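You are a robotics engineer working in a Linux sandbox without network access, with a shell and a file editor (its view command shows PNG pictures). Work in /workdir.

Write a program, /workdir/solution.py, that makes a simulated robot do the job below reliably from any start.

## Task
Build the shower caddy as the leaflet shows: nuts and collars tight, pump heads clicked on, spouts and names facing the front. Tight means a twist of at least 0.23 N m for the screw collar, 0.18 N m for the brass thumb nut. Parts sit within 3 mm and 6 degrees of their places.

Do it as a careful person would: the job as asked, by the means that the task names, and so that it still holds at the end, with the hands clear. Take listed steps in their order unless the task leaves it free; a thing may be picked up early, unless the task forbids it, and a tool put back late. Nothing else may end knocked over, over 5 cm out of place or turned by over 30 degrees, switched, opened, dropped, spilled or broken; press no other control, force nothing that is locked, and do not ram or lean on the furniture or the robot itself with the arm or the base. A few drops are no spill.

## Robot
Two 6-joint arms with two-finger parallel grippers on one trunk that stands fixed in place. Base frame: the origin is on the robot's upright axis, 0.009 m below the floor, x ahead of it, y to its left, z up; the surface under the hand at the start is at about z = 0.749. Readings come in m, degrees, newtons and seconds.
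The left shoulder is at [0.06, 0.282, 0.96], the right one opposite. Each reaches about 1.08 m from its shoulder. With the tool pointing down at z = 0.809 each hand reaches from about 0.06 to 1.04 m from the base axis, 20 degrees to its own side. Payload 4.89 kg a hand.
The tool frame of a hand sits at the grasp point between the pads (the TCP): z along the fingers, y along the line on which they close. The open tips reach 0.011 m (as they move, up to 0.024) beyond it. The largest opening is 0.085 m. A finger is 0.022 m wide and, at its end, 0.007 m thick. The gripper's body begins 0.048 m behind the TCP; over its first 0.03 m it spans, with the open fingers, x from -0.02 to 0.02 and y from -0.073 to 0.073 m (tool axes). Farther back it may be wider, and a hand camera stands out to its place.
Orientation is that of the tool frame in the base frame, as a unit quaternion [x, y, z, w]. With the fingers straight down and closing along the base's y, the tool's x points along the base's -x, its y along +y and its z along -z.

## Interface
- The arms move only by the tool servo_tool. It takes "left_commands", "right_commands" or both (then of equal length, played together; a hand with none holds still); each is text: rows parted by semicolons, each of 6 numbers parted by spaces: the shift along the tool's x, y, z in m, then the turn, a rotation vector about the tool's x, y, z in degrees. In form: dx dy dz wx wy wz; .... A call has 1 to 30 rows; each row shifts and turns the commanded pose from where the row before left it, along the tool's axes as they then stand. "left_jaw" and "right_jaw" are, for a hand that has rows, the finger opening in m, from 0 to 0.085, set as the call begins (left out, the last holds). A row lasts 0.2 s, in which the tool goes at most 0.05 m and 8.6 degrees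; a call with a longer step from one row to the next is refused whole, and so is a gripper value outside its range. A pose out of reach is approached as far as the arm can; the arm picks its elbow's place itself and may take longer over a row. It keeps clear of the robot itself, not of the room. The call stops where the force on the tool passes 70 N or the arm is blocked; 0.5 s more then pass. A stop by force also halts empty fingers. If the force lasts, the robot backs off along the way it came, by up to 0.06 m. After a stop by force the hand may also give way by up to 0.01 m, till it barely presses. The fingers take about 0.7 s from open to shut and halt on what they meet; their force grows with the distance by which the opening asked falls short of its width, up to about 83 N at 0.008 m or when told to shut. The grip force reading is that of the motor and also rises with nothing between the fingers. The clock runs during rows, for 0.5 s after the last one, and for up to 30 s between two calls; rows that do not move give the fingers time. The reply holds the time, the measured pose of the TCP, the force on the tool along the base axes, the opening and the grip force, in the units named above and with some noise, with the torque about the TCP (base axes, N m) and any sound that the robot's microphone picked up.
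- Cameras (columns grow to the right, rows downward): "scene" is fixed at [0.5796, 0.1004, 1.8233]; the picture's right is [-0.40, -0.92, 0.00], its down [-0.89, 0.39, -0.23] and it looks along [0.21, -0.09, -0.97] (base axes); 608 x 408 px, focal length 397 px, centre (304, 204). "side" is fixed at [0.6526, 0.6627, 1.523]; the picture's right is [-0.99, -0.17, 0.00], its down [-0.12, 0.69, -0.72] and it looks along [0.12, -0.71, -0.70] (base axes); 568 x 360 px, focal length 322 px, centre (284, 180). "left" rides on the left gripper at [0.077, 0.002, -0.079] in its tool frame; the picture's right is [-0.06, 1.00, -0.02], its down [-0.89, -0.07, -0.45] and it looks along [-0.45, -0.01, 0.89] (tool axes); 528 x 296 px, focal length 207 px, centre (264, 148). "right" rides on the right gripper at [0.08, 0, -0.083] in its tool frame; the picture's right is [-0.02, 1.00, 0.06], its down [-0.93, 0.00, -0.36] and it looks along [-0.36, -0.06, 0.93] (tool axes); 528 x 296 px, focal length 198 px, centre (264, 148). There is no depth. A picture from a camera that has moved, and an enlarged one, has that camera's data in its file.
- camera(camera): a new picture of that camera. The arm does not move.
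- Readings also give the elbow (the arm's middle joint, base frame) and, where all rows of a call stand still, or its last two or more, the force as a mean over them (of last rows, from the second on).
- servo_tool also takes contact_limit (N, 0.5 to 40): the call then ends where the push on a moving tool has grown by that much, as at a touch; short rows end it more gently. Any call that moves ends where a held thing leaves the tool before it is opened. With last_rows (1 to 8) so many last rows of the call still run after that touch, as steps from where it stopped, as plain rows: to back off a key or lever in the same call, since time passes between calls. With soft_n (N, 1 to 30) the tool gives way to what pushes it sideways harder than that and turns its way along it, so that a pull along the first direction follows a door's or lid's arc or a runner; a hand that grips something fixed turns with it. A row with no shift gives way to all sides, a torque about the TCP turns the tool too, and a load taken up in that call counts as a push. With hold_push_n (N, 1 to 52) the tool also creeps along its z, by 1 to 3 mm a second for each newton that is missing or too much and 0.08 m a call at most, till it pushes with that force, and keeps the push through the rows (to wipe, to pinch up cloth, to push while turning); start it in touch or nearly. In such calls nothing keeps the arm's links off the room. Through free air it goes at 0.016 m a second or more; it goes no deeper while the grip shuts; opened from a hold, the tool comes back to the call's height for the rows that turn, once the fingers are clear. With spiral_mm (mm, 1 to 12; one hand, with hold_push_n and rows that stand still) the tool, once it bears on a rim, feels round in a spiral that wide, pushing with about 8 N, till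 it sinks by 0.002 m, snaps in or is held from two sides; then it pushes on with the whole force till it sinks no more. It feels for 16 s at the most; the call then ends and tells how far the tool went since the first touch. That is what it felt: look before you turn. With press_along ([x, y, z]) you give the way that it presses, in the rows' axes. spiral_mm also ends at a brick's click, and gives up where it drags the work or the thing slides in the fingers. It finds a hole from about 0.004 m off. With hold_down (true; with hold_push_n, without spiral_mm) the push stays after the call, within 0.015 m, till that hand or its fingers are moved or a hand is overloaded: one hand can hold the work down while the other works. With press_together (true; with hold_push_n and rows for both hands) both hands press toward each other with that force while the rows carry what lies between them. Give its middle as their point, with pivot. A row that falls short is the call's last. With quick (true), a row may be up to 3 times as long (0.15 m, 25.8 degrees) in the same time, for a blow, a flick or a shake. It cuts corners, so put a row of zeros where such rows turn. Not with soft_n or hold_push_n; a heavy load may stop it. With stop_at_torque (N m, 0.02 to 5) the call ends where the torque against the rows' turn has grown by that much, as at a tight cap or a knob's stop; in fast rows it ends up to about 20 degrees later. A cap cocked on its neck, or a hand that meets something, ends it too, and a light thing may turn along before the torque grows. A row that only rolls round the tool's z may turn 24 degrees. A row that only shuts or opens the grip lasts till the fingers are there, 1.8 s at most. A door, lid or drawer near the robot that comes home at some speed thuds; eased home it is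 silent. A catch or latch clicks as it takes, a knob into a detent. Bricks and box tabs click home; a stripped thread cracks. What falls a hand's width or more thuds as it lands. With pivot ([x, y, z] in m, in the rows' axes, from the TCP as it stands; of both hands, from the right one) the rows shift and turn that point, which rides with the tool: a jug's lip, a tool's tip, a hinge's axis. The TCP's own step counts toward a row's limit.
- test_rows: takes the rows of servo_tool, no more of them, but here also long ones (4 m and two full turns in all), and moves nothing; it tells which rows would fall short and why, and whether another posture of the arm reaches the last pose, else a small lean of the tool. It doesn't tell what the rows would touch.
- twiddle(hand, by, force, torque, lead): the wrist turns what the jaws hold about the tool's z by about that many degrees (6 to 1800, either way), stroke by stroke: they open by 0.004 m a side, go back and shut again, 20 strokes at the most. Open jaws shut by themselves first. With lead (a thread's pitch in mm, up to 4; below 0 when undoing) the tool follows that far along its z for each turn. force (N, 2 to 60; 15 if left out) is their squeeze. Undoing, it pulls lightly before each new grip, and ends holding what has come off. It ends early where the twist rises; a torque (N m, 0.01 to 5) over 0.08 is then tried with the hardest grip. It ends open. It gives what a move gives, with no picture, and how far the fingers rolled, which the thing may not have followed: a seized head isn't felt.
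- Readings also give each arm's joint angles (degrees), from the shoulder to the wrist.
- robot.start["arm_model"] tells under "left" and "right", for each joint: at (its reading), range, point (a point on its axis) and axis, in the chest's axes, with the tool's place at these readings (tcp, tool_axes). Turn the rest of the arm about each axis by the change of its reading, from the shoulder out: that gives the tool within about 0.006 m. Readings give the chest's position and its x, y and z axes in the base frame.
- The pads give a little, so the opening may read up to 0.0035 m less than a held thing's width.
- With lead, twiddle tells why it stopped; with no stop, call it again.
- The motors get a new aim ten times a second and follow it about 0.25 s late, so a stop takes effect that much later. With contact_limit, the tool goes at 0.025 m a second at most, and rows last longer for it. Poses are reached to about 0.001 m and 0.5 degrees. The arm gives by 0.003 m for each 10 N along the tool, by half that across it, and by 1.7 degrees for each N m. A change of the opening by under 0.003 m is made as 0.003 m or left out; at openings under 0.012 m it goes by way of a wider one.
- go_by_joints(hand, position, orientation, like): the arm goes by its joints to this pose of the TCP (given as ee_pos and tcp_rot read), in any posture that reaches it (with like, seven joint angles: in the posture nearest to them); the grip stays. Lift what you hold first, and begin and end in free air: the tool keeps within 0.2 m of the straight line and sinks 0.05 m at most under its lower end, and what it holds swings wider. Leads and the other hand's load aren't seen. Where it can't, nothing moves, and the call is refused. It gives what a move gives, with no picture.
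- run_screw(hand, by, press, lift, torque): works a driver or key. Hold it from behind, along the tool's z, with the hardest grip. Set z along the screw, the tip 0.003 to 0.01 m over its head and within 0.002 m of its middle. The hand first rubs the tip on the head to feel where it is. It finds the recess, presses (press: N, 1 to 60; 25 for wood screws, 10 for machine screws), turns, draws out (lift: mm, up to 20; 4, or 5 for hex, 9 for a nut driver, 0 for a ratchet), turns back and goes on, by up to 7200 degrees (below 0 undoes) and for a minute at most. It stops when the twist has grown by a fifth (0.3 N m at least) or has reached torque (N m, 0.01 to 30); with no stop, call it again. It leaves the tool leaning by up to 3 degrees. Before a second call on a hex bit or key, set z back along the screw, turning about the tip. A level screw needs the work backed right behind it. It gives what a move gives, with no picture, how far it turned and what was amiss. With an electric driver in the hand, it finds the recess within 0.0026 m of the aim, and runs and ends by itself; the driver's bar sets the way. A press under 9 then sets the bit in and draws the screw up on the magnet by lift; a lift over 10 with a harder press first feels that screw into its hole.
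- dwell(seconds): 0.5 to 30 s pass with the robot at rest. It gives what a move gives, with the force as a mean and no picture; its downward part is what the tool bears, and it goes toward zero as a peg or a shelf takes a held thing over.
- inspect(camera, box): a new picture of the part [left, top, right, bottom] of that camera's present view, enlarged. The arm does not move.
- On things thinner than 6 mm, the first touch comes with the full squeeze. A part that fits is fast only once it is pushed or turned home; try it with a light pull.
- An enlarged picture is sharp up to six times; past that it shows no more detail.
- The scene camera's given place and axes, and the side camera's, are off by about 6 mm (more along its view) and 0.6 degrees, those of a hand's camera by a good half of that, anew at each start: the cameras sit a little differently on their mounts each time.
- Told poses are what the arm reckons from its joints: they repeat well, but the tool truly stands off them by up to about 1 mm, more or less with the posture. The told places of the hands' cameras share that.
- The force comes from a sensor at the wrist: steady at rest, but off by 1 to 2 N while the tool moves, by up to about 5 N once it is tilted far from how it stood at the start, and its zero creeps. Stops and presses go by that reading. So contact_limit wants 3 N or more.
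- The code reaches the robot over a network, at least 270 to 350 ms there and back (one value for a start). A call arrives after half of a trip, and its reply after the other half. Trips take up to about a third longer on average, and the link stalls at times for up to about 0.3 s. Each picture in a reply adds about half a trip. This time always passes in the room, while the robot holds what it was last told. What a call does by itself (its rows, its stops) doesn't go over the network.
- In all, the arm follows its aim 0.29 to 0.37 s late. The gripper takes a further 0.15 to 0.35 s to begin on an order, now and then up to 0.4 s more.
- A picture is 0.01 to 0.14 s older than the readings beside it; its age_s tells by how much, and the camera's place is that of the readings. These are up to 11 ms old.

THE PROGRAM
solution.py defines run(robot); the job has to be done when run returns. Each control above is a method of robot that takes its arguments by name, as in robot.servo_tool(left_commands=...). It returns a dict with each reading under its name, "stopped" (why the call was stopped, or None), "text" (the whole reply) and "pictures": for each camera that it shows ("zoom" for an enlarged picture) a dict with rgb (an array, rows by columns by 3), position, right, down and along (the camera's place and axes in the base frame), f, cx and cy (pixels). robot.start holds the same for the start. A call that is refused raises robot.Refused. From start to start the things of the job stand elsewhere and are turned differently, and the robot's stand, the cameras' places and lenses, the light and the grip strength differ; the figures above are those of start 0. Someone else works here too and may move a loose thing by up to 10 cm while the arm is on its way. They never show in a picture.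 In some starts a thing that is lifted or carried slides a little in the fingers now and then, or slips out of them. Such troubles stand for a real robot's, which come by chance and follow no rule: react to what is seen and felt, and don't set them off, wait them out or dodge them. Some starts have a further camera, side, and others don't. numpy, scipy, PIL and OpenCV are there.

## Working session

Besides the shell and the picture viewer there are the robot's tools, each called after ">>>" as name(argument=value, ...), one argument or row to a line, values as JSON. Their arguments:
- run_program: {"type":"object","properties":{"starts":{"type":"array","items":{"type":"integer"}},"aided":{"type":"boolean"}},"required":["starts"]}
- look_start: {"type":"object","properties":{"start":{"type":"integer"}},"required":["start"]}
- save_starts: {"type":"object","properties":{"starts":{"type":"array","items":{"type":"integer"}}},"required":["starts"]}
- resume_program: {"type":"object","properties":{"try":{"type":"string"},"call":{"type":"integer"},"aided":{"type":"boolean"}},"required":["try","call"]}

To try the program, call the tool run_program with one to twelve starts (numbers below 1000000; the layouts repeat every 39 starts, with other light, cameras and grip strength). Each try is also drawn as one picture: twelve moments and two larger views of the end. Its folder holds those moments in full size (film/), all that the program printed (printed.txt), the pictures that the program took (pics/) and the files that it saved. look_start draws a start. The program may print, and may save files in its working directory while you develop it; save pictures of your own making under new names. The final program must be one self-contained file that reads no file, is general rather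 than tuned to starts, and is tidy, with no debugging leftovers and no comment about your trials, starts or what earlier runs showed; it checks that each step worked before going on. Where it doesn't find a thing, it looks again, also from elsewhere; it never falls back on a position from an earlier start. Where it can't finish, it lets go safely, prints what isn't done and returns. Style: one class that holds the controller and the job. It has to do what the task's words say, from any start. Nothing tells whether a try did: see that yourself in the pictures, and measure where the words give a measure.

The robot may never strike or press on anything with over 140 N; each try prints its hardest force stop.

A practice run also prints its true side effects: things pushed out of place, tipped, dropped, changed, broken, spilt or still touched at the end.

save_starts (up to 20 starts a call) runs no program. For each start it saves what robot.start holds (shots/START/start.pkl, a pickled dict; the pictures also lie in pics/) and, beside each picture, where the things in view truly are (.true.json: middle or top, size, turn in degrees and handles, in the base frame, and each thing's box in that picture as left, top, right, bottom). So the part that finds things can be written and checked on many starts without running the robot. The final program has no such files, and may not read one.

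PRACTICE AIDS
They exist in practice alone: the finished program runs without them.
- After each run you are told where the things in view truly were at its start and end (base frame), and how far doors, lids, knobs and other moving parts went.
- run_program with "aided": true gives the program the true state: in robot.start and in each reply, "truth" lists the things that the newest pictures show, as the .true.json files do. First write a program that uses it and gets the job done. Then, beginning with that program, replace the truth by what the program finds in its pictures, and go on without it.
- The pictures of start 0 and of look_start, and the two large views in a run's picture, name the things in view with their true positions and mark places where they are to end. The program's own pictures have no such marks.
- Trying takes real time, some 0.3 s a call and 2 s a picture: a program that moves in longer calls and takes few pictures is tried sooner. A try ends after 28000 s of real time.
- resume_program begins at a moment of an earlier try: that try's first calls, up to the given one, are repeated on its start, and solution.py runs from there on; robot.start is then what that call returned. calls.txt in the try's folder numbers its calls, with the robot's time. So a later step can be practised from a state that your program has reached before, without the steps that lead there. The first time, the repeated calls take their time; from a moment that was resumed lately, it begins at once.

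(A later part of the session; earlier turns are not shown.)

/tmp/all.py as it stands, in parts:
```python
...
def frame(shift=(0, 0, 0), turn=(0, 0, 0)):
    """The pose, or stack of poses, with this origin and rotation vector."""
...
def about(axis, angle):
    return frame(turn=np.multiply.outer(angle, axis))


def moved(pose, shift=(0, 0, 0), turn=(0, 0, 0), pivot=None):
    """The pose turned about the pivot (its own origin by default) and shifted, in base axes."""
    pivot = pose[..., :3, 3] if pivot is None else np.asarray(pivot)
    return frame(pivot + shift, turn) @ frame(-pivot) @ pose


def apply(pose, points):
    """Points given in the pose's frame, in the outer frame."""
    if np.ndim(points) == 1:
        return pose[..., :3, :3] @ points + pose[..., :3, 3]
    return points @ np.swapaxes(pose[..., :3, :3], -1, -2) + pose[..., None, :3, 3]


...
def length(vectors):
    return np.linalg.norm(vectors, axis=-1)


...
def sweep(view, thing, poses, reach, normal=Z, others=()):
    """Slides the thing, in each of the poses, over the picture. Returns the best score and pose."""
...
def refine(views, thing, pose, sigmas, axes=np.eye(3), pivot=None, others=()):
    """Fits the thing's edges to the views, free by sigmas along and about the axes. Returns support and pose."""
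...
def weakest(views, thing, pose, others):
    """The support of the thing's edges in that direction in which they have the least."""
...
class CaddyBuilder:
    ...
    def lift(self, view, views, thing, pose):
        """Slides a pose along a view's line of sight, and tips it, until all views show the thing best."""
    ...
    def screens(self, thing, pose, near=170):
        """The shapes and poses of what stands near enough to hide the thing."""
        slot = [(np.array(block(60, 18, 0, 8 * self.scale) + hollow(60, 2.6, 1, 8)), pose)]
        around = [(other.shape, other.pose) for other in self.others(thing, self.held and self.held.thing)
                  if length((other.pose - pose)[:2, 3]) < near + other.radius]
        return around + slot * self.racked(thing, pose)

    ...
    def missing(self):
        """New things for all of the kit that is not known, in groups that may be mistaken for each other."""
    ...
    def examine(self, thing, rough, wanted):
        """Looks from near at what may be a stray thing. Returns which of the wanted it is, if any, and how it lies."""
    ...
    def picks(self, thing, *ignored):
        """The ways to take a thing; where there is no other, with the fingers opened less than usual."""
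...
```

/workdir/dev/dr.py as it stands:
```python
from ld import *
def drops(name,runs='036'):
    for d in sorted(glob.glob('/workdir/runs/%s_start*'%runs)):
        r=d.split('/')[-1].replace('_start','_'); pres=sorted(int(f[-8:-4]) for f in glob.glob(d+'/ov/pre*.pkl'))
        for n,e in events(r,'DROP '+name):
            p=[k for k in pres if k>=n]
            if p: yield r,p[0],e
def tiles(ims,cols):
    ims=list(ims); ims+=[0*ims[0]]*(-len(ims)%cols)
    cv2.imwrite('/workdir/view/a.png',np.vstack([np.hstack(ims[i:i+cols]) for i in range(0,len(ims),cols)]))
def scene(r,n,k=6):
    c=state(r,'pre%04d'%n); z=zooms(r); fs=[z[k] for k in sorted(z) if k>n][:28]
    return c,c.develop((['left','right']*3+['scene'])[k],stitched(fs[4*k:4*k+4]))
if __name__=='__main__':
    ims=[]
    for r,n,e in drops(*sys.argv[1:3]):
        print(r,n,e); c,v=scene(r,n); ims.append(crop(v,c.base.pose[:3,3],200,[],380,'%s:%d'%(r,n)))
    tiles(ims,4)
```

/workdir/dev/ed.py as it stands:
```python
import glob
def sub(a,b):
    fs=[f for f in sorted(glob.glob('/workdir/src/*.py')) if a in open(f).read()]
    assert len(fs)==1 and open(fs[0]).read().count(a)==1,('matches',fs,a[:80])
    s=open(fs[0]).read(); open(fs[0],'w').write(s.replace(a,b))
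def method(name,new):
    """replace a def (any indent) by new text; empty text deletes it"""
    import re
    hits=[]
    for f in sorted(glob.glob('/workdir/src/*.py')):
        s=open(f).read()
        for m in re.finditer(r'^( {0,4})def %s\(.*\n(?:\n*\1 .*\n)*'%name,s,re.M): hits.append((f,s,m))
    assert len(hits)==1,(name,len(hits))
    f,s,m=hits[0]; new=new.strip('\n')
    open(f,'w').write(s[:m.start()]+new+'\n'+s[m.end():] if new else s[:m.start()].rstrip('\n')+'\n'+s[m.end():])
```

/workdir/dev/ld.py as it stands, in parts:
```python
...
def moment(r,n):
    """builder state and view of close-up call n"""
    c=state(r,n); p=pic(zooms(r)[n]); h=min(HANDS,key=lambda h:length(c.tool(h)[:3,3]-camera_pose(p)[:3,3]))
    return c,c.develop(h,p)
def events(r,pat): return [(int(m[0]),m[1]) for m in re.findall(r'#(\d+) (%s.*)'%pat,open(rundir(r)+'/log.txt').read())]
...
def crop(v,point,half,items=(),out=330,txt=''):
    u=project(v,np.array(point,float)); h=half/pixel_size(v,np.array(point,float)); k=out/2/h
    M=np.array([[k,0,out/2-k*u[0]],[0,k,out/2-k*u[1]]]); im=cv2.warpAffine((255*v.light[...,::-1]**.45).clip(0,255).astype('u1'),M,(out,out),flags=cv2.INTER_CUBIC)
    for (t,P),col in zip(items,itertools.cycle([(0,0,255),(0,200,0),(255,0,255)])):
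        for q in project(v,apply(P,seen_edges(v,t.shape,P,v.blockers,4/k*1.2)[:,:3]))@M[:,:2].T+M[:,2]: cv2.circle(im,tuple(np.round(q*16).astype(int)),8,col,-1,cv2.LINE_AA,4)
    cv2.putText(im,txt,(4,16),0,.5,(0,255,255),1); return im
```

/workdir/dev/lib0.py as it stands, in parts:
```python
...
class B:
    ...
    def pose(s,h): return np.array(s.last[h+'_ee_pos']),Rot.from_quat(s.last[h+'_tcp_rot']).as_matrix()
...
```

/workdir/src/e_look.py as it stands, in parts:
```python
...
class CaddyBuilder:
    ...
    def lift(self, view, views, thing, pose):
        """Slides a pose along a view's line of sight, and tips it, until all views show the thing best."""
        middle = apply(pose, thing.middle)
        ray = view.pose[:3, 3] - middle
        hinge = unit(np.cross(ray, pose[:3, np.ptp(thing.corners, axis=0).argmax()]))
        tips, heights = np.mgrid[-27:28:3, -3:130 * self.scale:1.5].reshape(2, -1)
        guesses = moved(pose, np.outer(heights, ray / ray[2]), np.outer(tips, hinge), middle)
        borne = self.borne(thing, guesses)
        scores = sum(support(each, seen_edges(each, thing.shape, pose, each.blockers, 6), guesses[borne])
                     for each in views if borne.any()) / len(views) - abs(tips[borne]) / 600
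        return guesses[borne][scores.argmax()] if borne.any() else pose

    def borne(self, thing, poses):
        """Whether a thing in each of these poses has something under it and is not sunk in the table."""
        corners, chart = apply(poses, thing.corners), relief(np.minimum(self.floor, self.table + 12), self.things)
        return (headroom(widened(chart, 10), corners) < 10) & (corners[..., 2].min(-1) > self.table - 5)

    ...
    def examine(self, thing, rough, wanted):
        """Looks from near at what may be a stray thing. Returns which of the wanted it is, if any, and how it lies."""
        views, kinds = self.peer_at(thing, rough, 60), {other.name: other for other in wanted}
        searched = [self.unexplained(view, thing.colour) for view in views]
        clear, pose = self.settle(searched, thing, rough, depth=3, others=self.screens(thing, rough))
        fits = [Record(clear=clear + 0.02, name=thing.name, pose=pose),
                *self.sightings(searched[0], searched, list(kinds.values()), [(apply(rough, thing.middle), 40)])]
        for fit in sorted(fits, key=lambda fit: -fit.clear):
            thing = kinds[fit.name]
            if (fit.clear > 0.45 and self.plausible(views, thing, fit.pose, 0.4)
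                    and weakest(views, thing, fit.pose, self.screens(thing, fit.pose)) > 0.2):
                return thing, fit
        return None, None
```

View /workdir/view/a.png

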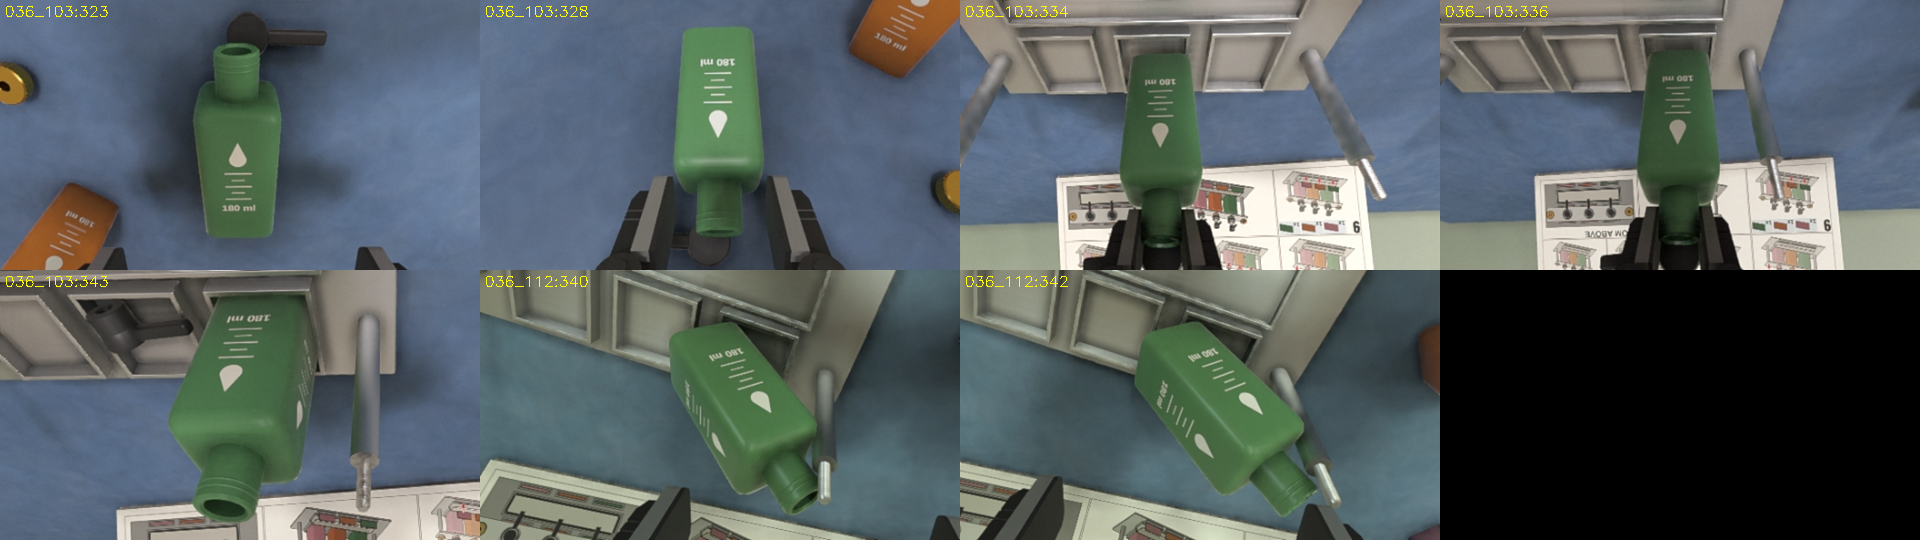

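```bash
cd /workdir/dev; cat > ex.py <<'E'
# offline close examination of recorded EXAM views: ex.py cols run:n,n ...
from dr import *
import multiprocessing as mp
def exam(a):
    r,n=a; e=dict(events(r,'EXAM'))[n]; name=e.split()[1]; num=re.findall(r'-?\d+\.?\d*',e); pos=np.array(num[:3],float); h,t=map(float,num[3:5])
    ns=[int(k) for k in re.search(r'\[([\d, ]+)\]$',e.strip())[1].split(',')]
    ms=[moment(r,k) for k in ns]; c=ms[0][0]; views=[m[1] for m in ms]
    g=[g for g in c.missing() if any(t.name==name for t in g)][0]
    for x in g: x.astray=True
    th=[x for x in g if x.name==name][0]; rough=frame(pos,h*Z)@about(X,t*(t>35)); c.peer_at=lambda *a:views; t0=time.process_time()
    got,fit=c.examine(th,rough,g); s='%s:%d %s %.0fs '%(r,n,name,time.process_time()-t0)
    if got:
        got.pose=fit.pose; c.things.append(got); p=c.picks(got)
        s+='-> %s %.2f %s tilt %.0f weakest %.2f picks %d %s'%(got.name,fit.clear,apply(fit.pose,got.middle).round(0),np.degrees(np.arccos(fit.pose[2,2])),weakest(views,got,fit.pose,c.screens(got,fit.pose)),len(p),sorted({round(g.hold.width) for _,g in p.values()}))
    return s,crop(views[0],apply(fit.pose if got else rough,th.middle),max(th.radius,th.corners[:,2].max()/2)*1.1+15,[(got,fit.pose)] if got else [],330,'%s:%d'%(r,n))
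if __name__=='__main__':
    jobs=[(a.split(':')[0],int(n)) for a in sys.argv[2:] for n in a.split(':')[1].split(',')]; ims=[]
    for s,im in mp.Pool(2).imap(exam,jobs): print(s,flush=True); ims.append(im)
    tiles(ims,int(sys.argv[1]))
E
for r in 103 105 112 118 133 138 139; do for k in tray plate bottle pump name; do l=$(awk "/DROP $k/{f=1} f" ../runs/036_start$r/log.txt | grep "EXAM $k" | head -4 | sed 's/.*#\([0-9]*\).*-> \(None\|[a-z]* [0-9.]*\).*/\1(\2)/; s/None/-/; s/[a-z]* //' | paste -sd' '); echo -n "$r $k: $l | "; done; echo; done
```

```text
103 tray: 92(-) 96(-) 134(-) 138(-) | 103 plate: 1408(0.96) | 103 bottle: 323(0.81) | 103 pump: 1635(0.47) | 103 name: 1956(-) 1960(-) 1998(-) 2002(-) | 
105 tray: 80(0.77) | 105 plate: 268(0.97) | 105 bottle: 147(0.71) | 105 pump: 433(0.65) 507(0.65) 545(0.65) 583(0.64) | 105 name: 976(0.79) | 
112 tray: 93(0.69) 131(0.68) 169(0.69) 207(0.68) | 112 plate: 618(0.91) | 112 bottle: 300(-) 304(-) 342(-) 412(-) | 112 pump: 877(0.70) | 112 name: 1197(0.92) | 
118 tray: 80(0.47) 126(-) 164(0.46) 209(-) | 118 plate: 569(-) 573(-) 578(-) 582(-) | 118 bottle: 316(0.68) 363(0.65) 410(0.68) 453(0.68) | 118 pump:  | 118 name:  | 
133 tray: 92(0.49) 137(0.54) 181(0.47) | 133 plate: 710(0.96) | 133 bottle: 247(0.86) 445(0.91) | 133 pump: 882(-) 975(-) 1173(-) | 133 name: 1366(0.93) | 
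138 tray: 202(-) 206(-) 244(0.45) 282(0.45) | 138 plate: 559(-) 563(-) 568(-) 573(-) | 138 bottle: 451(0.80) | 138 pump:  | 138 name:  | 
139 tray: 93(0.80) | 139 plate:  | 139 bottle: 160(0.63) | 139 pump:  | 139 name:  | 
```

```bash
cd /workdir/dev; cat > p32.py <<'E'
from ed import *
sub('''        guesses = moved(pose, np.outer(heights, ray / ray[2]), np.outer(tips, hinge), middle)
''','''        heights += self.table - apply(pose, thing.corners)[:, 2].min()
        guesses = moved(pose, np.outer(heights, ray / ray[2]), np.outer(tips, hinge), middle)
''')
sub('''    def borne(self''','''    def tumble(self, views, thing, pose):
        """Rated poses of a stray thing that may lean on something: it is turned every way, in ever finer steps."""
        arms = length((thing.corners - thing.middle)[:, None] * (1 - np.eye(3))).max(0)
        steps = np.mgrid[-4:5, -4:5, -4:5].reshape(3, -1).T
        turns = np.degrees(steps[length(steps) < 4.1] / np.maximum(arms, 25))
        for view, size in zip(itertools.cycle(views), (7, 5, 3)):
            poses = moved(pose, turn=size * turns @ pose[:3, :3].T, pivot=apply(pose, thing.middle))
            _, pose = sweep(view, thing, poses, 25, others=view.blockers)
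            pose = self.lift(view, views, thing, pose)
            clear, pose = refine(views, thing, pose, (3, 3, 3, 6, 6, 4), others=self.screens(thing, pose))
            if self.borne(thing, pose):
                yield Record(clear=clear - 0.05, name=thing.name, pose=pose)

    def borne(self''')
sub('''[(apply(rough, thing.middle), 40)])]
''','''[(apply(rough, thing.middle), 40)])]
        best = max(fits, key=lambda fit: fit.clear)
        fits += self.tumble(searched, kinds[best.name], best.pose) if 0.2 < best.clear < 0.75 else []
''')
E
python3 p32.py; python3 ex.py 5 036_103:92,96,138 036_118:80,126 036_138:202,206,244 036_112:93,300,304,342 036_133:92 036_118:569 036_138:559
```

```text
036_103:92 tray 4s 
036_103:96 tray 4s -> tray 0.61 [839.  39. 748.] tilt 61 weakest 0.30 picks 0 []
036_103:138 tray 4s 
036_118:80 tray 4s -> tray 0.56 [764. -31. 751.] tilt 29 weakest 0.70 picks 0 []
036_118:126 tray 5s 
036_138:202 tray 4s 
036_138:206 tray 4s -> tray 0.50 [850. 126. 750.] tilt 24 weakest 0.75 picks 0 []
036_138:244 tray 4s -> tray 0.48 [846. 125. 749.] tilt 85 weakest 0.39 picks 0 []
036_112:93 tray 4s -> tray 0.58 [767. -32. 744.] tilt 3 weakest 0.50 picks 40 [36]
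036_112:300 bottle 2s 
036_112:304 bottle 6s -> bottle 0.45 [904.  22. 757.] tilt 93 weakest 0.40 picks 0 []
036_112:342 bottle 7s 
036_133:92 tray 4s -> tray 0.55 [794. 134. 746.] tilt 4 weakest 0.20 picks 121 [36]
036_118:569 plate 6s 
036_138:559 plate 6s 
```

View /workdir/view/a.png

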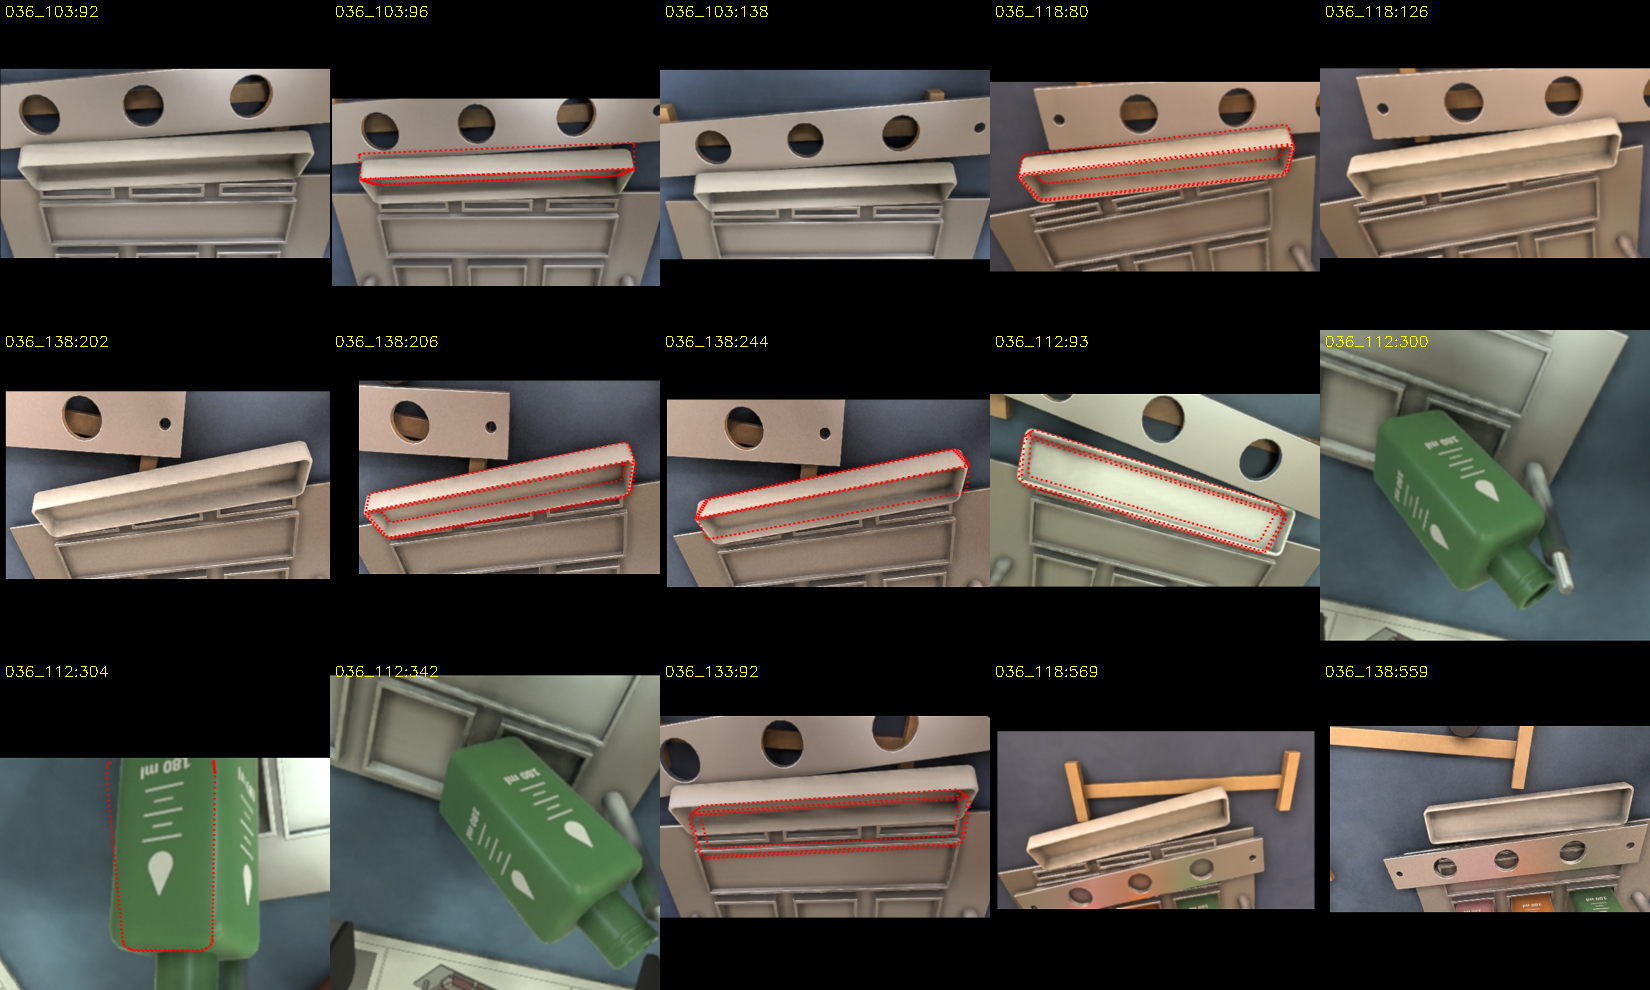

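```bash
cd /workdir; ls; wc -l src/*.py; cat dev/mk.sh
```

```text
__pycache__
dev
pics
runs
shots
solution.py
src
start0
view
   208 src/a_geometry.py
   115 src/b_parts.py
   270 src/c_vision.py
   183 src/d_plan.py
   564 src/e_look.py
   496 src/f_move.py
   240 src/g_job.py
  2076 total
#!/bin/bash
# dev build: solution.py = src + harness (+ optional extra line)
cd /workdir; cat src/*.py dev/harness.py > solution.py; echo "$1" >> solution.py; python3 -m py_compile solution.py
```

```bash
cd /workdir; cat src/b_parts.py
```

```text
# ---------------------------------------------------------------- the kit, at its nominal size

COLUMNS = (-70, 0, 70)
POSTS = (-126, 126)
ROW, TRAY_ROW, NAME_ROW = 28, -25.1, -58.1

SHAPES = {
    "base": block(142, 66, 0, 6)
    + block(103.35, 21.3, 6, 12, y=TRAY_ROW) + hollow(101.2, 19.15, 6, 12, y=TRAY_ROW)
    + sum((block(27.35, 27.35, 6, 18, x, ROW) + hollow(24.95, 24.95, 6, 18, x, ROW)
           + block(29.2, 5.2, 6, 14, x, NAME_ROW) + hollow(26.9, 2.95, 6, 14, x, NAME_ROW) for x in COLUMNS), [])
    + sum((turned([(6, 7), (106, 7), (106, 3), (130, 3)], x, ROW) for x in POSTS), []),
    "tray": block(100, 18, 0, 18, r=6) + hollow(98, 16, 2, 18, r=4),
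    "bottle": turned([(0, 6.6), (2, 8.6), (89.6, 8.6), (93.9, 7.5), (97.1, 4.4), (98.2, 0.1)], a=15.5, b=15.5)
    + turned([(98.2, 12), (121.6, 12), (122.6, 11)]) + bore(8.5, 60, 122.6),
    "plate": block(138, 21, 0, 6) + sum((bore(13.35, 0, 6, x) for x in COLUMNS), [])
    + sum((bore(3.42, 0, 6, x) for x in POSTS), []),
    "nut": turned([(0, 7), (5, 7), (5, 11.7), (6, 12.7), (14, 12.7), (15, 11.7)]) + bore(3.2, 0, 15),
    "pump": turned([(0, 2.5), (65, 2.5), (77, 7.5), (101.5, 7.5), (101.5, 10), (103.5, 10), (103.5, 11.6),
                    (105.5, 11.6), (105.5, 6.5), (121, 6.5), (123, 5), (123, 3.5), (139, 3.5), (140, 2.5)]),
    "collar": turned([(0, 15), (1, 16), (14.6, 16), (15.6, 15)]) + bore(7.2, 12, 15.6)
    + turned([(0, 13), (12, 13)], sign=-2),
    "head": turned([(0, 10.5), (9, 10.5), (17, 11.6), (19.5, 10.9)]) + block(3.7, 17.5, 13, 17.6, y=-25.7),
    "name": block(26, 2, 0, 28),
    "caddy": block(142, 66, 0, 34) + block(96, 26, 34, 176, y=ROW) + block(139, 13, 34, 130, y=ROW),
    "groove": block(70, 18, -6, 8) + hollow(70, 2.8, 0.01, 8),
    "rack": block(90, 18, 101, 111) + block(5, 18, 8, 101, x=85) + block(5, 18, 8, 101, x=-85)
    + block(90, 28, 0, 8),
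}


def grip(point, closing, width, room, cost=0, flip=0, roll=0, tilt=50):
    """A pinch at a point, along each closing direction, that may reach `room` past it and lean by up to `tilt`.

    With flip 180 it comes from below; with roll 90 it closes on the thing's top and bottom.
    """
    return Record(point=np.array(point, float), closing=np.atleast_1d(closing), width=width, room=room,
                  cost=cost, flip=flip, roll=roll, tilts=range(-tilt, tilt + 1, 5))


def sideways(point, closing, width, room, roll=0):
    """The same pinch from either side, for a thing that has fallen over."""
    return [grip(point, closing, width, room, 40, flip, roll) for flip in (90, -90)]


def kind(colour, sides, grips=(), force=60, entry=0, seated=5, play=0.55, doubt=(1.5, 1.5, 0), push=4, stands=(0,),
         lies=()):
    """What is known of a kind of part.

    sides: in how many turns it looks the same; entry: how far above its seat it meets its guide; seated: below what
    height it is in; play: its clearance there; doubt: by how many times the play its aim may be off along x and y and,
    at its ends, by a turn; stands: heights at which it may stand at first; lies: turns into which it may fall.
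    """
    return Record(colour=colour, sides=sides, grips=grips, force=force, entry=entry, seated=seated, play=play,
                  doubt=np.array(doubt), push=push, stands=stands, lies=lies)


ROUND = 36
ANY, LEVEL = range(0, 180, 10), (-20, 0, 20)
KINDS = {
    "base": kind("light", 1, [grip((0, -1.45, 9.5), 90, 9, 2.7)]
                 + [grip((x, ROW, 95), range(0, 180, 20), 14, 12) for x in POSTS], force=200, entry=40),
    "caddy": kind("light", 1),
    "plate": kind("light", 2, [grip((x, 0, 3.5), 90, 42, 2.8, abs(x) / 6) for x in (0, -35, 35, -70, 70)]
                  + [grip((x, 0, 3.5), 0, 43.3, 2.8, 200, tilt=5) for x in (-35, 35)],
                  entry=24, doubt=(1.5, 1.5, 1), stands=(12, 0)),
    "tray": kind("light", 2, [grip((x, 0, 16), 90, 36, 3.2, abs(x) / 6) for x in (0, -40, 40)]
                 + [grip((0, 0, 12), 90, 36, 8, 15)],
                 force=28, entry=6, seated=2.8, play=0.8, doubt=(1.8, 1.3, 1)),
    "rack": kind("wood", 2),
    "groove": kind("wood", 2),
    "bottle": kind(None, 4, [grip((0, 0, z), flats, 24, 9, 2 * (z - 113) + cost) for z in (113, 118)
                             for flats, cost in (((0, 90), 0), ((30, 60, 120, 150), 6))]
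                   + sideways((0, 0, 70), (0, 90), 48.2, 10),
                   force=45, entry=12, play=0.8, doubt=(1.5, 1.5, 1), lies=(90 * X,)),
    "pump": kind("light", ROUND, [grip((0, 0, 114), ANY, 13, 7), grip((0, 0, 132), ANY, 7, 7, 25)]
                 + sideways((0, 0, 35), LEVEL, 5, 4) + sideways((0, 0, 84), LEVEL, 15, 6)
                 + sideways((0, 0, 118), LEVEL, 13, 6),
                 entry=104, play=1.5, push=10, stands=(10,), lies=(85 * X,)),
    "name": kind(None, 1, [grip((0, 0, 22), 0, 52, 6), grip((0, 0, 25), 0, 52, 4, 5)]
                 + [grip((x, 0, 22), 90, 4, 7, 25 + abs(x)) for x in (0, -15, 15)]
                 + [hold for z in (5, 14, 23) for hold in sideways((0, 0, z), 0, 52, 1.3)]
                 + [hold for x in (-15, 0, 15) for hold in sideways((x, 0, 14), 0, 28, 1.3, roll=90)],
                 force=35, entry=8, seated=3.5, play=0.8, doubt=(0.8, 2.2, 0.5), stands=(6, 0), lies=(90 * X, -90 * X)),
    "head": kind("dark", 1, [grip((0, 0, 12), (-11.25, 11.25), 24, 8)]
                 + [grip((0, -15.8, 15.5), 90, 54.8, 3.5 + 4 * (not flip), 20, flip=flip) for flip in (0, 180)]
                 + sideways((0, -15.8, 15.5), 90, 54.8, 4),
                 entry=4, seated=2.8, lies=(180 * Y, 21 * X, 90 * Y, -90 * Y)),
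    "collar": kind("dark", ROUND, [grip((0, 0, 8), ANY, 31.6, 6.5, flip=flip) for flip in (0, 180)]
                   + sideways((0, 0, 8), LEVEL, 31.6, 8),
                   entry=38, lies=(180 * X, 90 * X)),
    "nut": kind("brass", ROUND, [grip((0, 0, 10), ANY, 24.8, 8.3), grip((0, 0, 10), ANY, 24.8, 4, flip=180)]
                + sideways((0, 0, 10), LEVEL, 24.8, 8),
                entry=12, lies=(180 * X, 90 * X, 46 * X)),
}
POINT = Record(name="point", kind=kind(None, 1, [grip((0, 0, 0), ANY, 0, 0.01)]), shape=np.array(block(1, 1, -1, 0)))


def leaflet(colours):
    """The steps in their order. place: where in the base's frame the part is let go; host: what guides it there;
    sink: how far it is then screwed or pressed down."""
    def step(name, place, host, colour=None, sink=0, pitch=0, torque=0):
        return Record(name=name, colour=colour, place=np.array(place, float), host=host, sink=sink, pitch=pitch,
                      torque=torque, done=False)

    return [step("tray", (0, TRAY_ROW, 6), "base"),
            *(step("bottle", (x, ROW, 6), "base", colour) for x, colour in zip(COLUMNS, colours)),
            step("plate", (0, ROW, 106), "base"),
            *(step("nut", (x, ROW, 118), "plate", sink=6, pitch=1, torque=0.18) for x in POSTS),
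            *(step("pump", (x, ROW, 25.5), "bottle") for x in COLUMNS),
            *(step("collar", (x, ROW, 127.6), "pump", sink=6, pitch=3, torque=0.23) for x in COLUMNS),
            *(step("head", (x, ROW, 162), "pump", sink=6.5) for x in COLUMNS),
            *(step("name", (x, NAME_ROW, 6), "base", colour) for x, colour in zip(COLUMNS, colours))]
```

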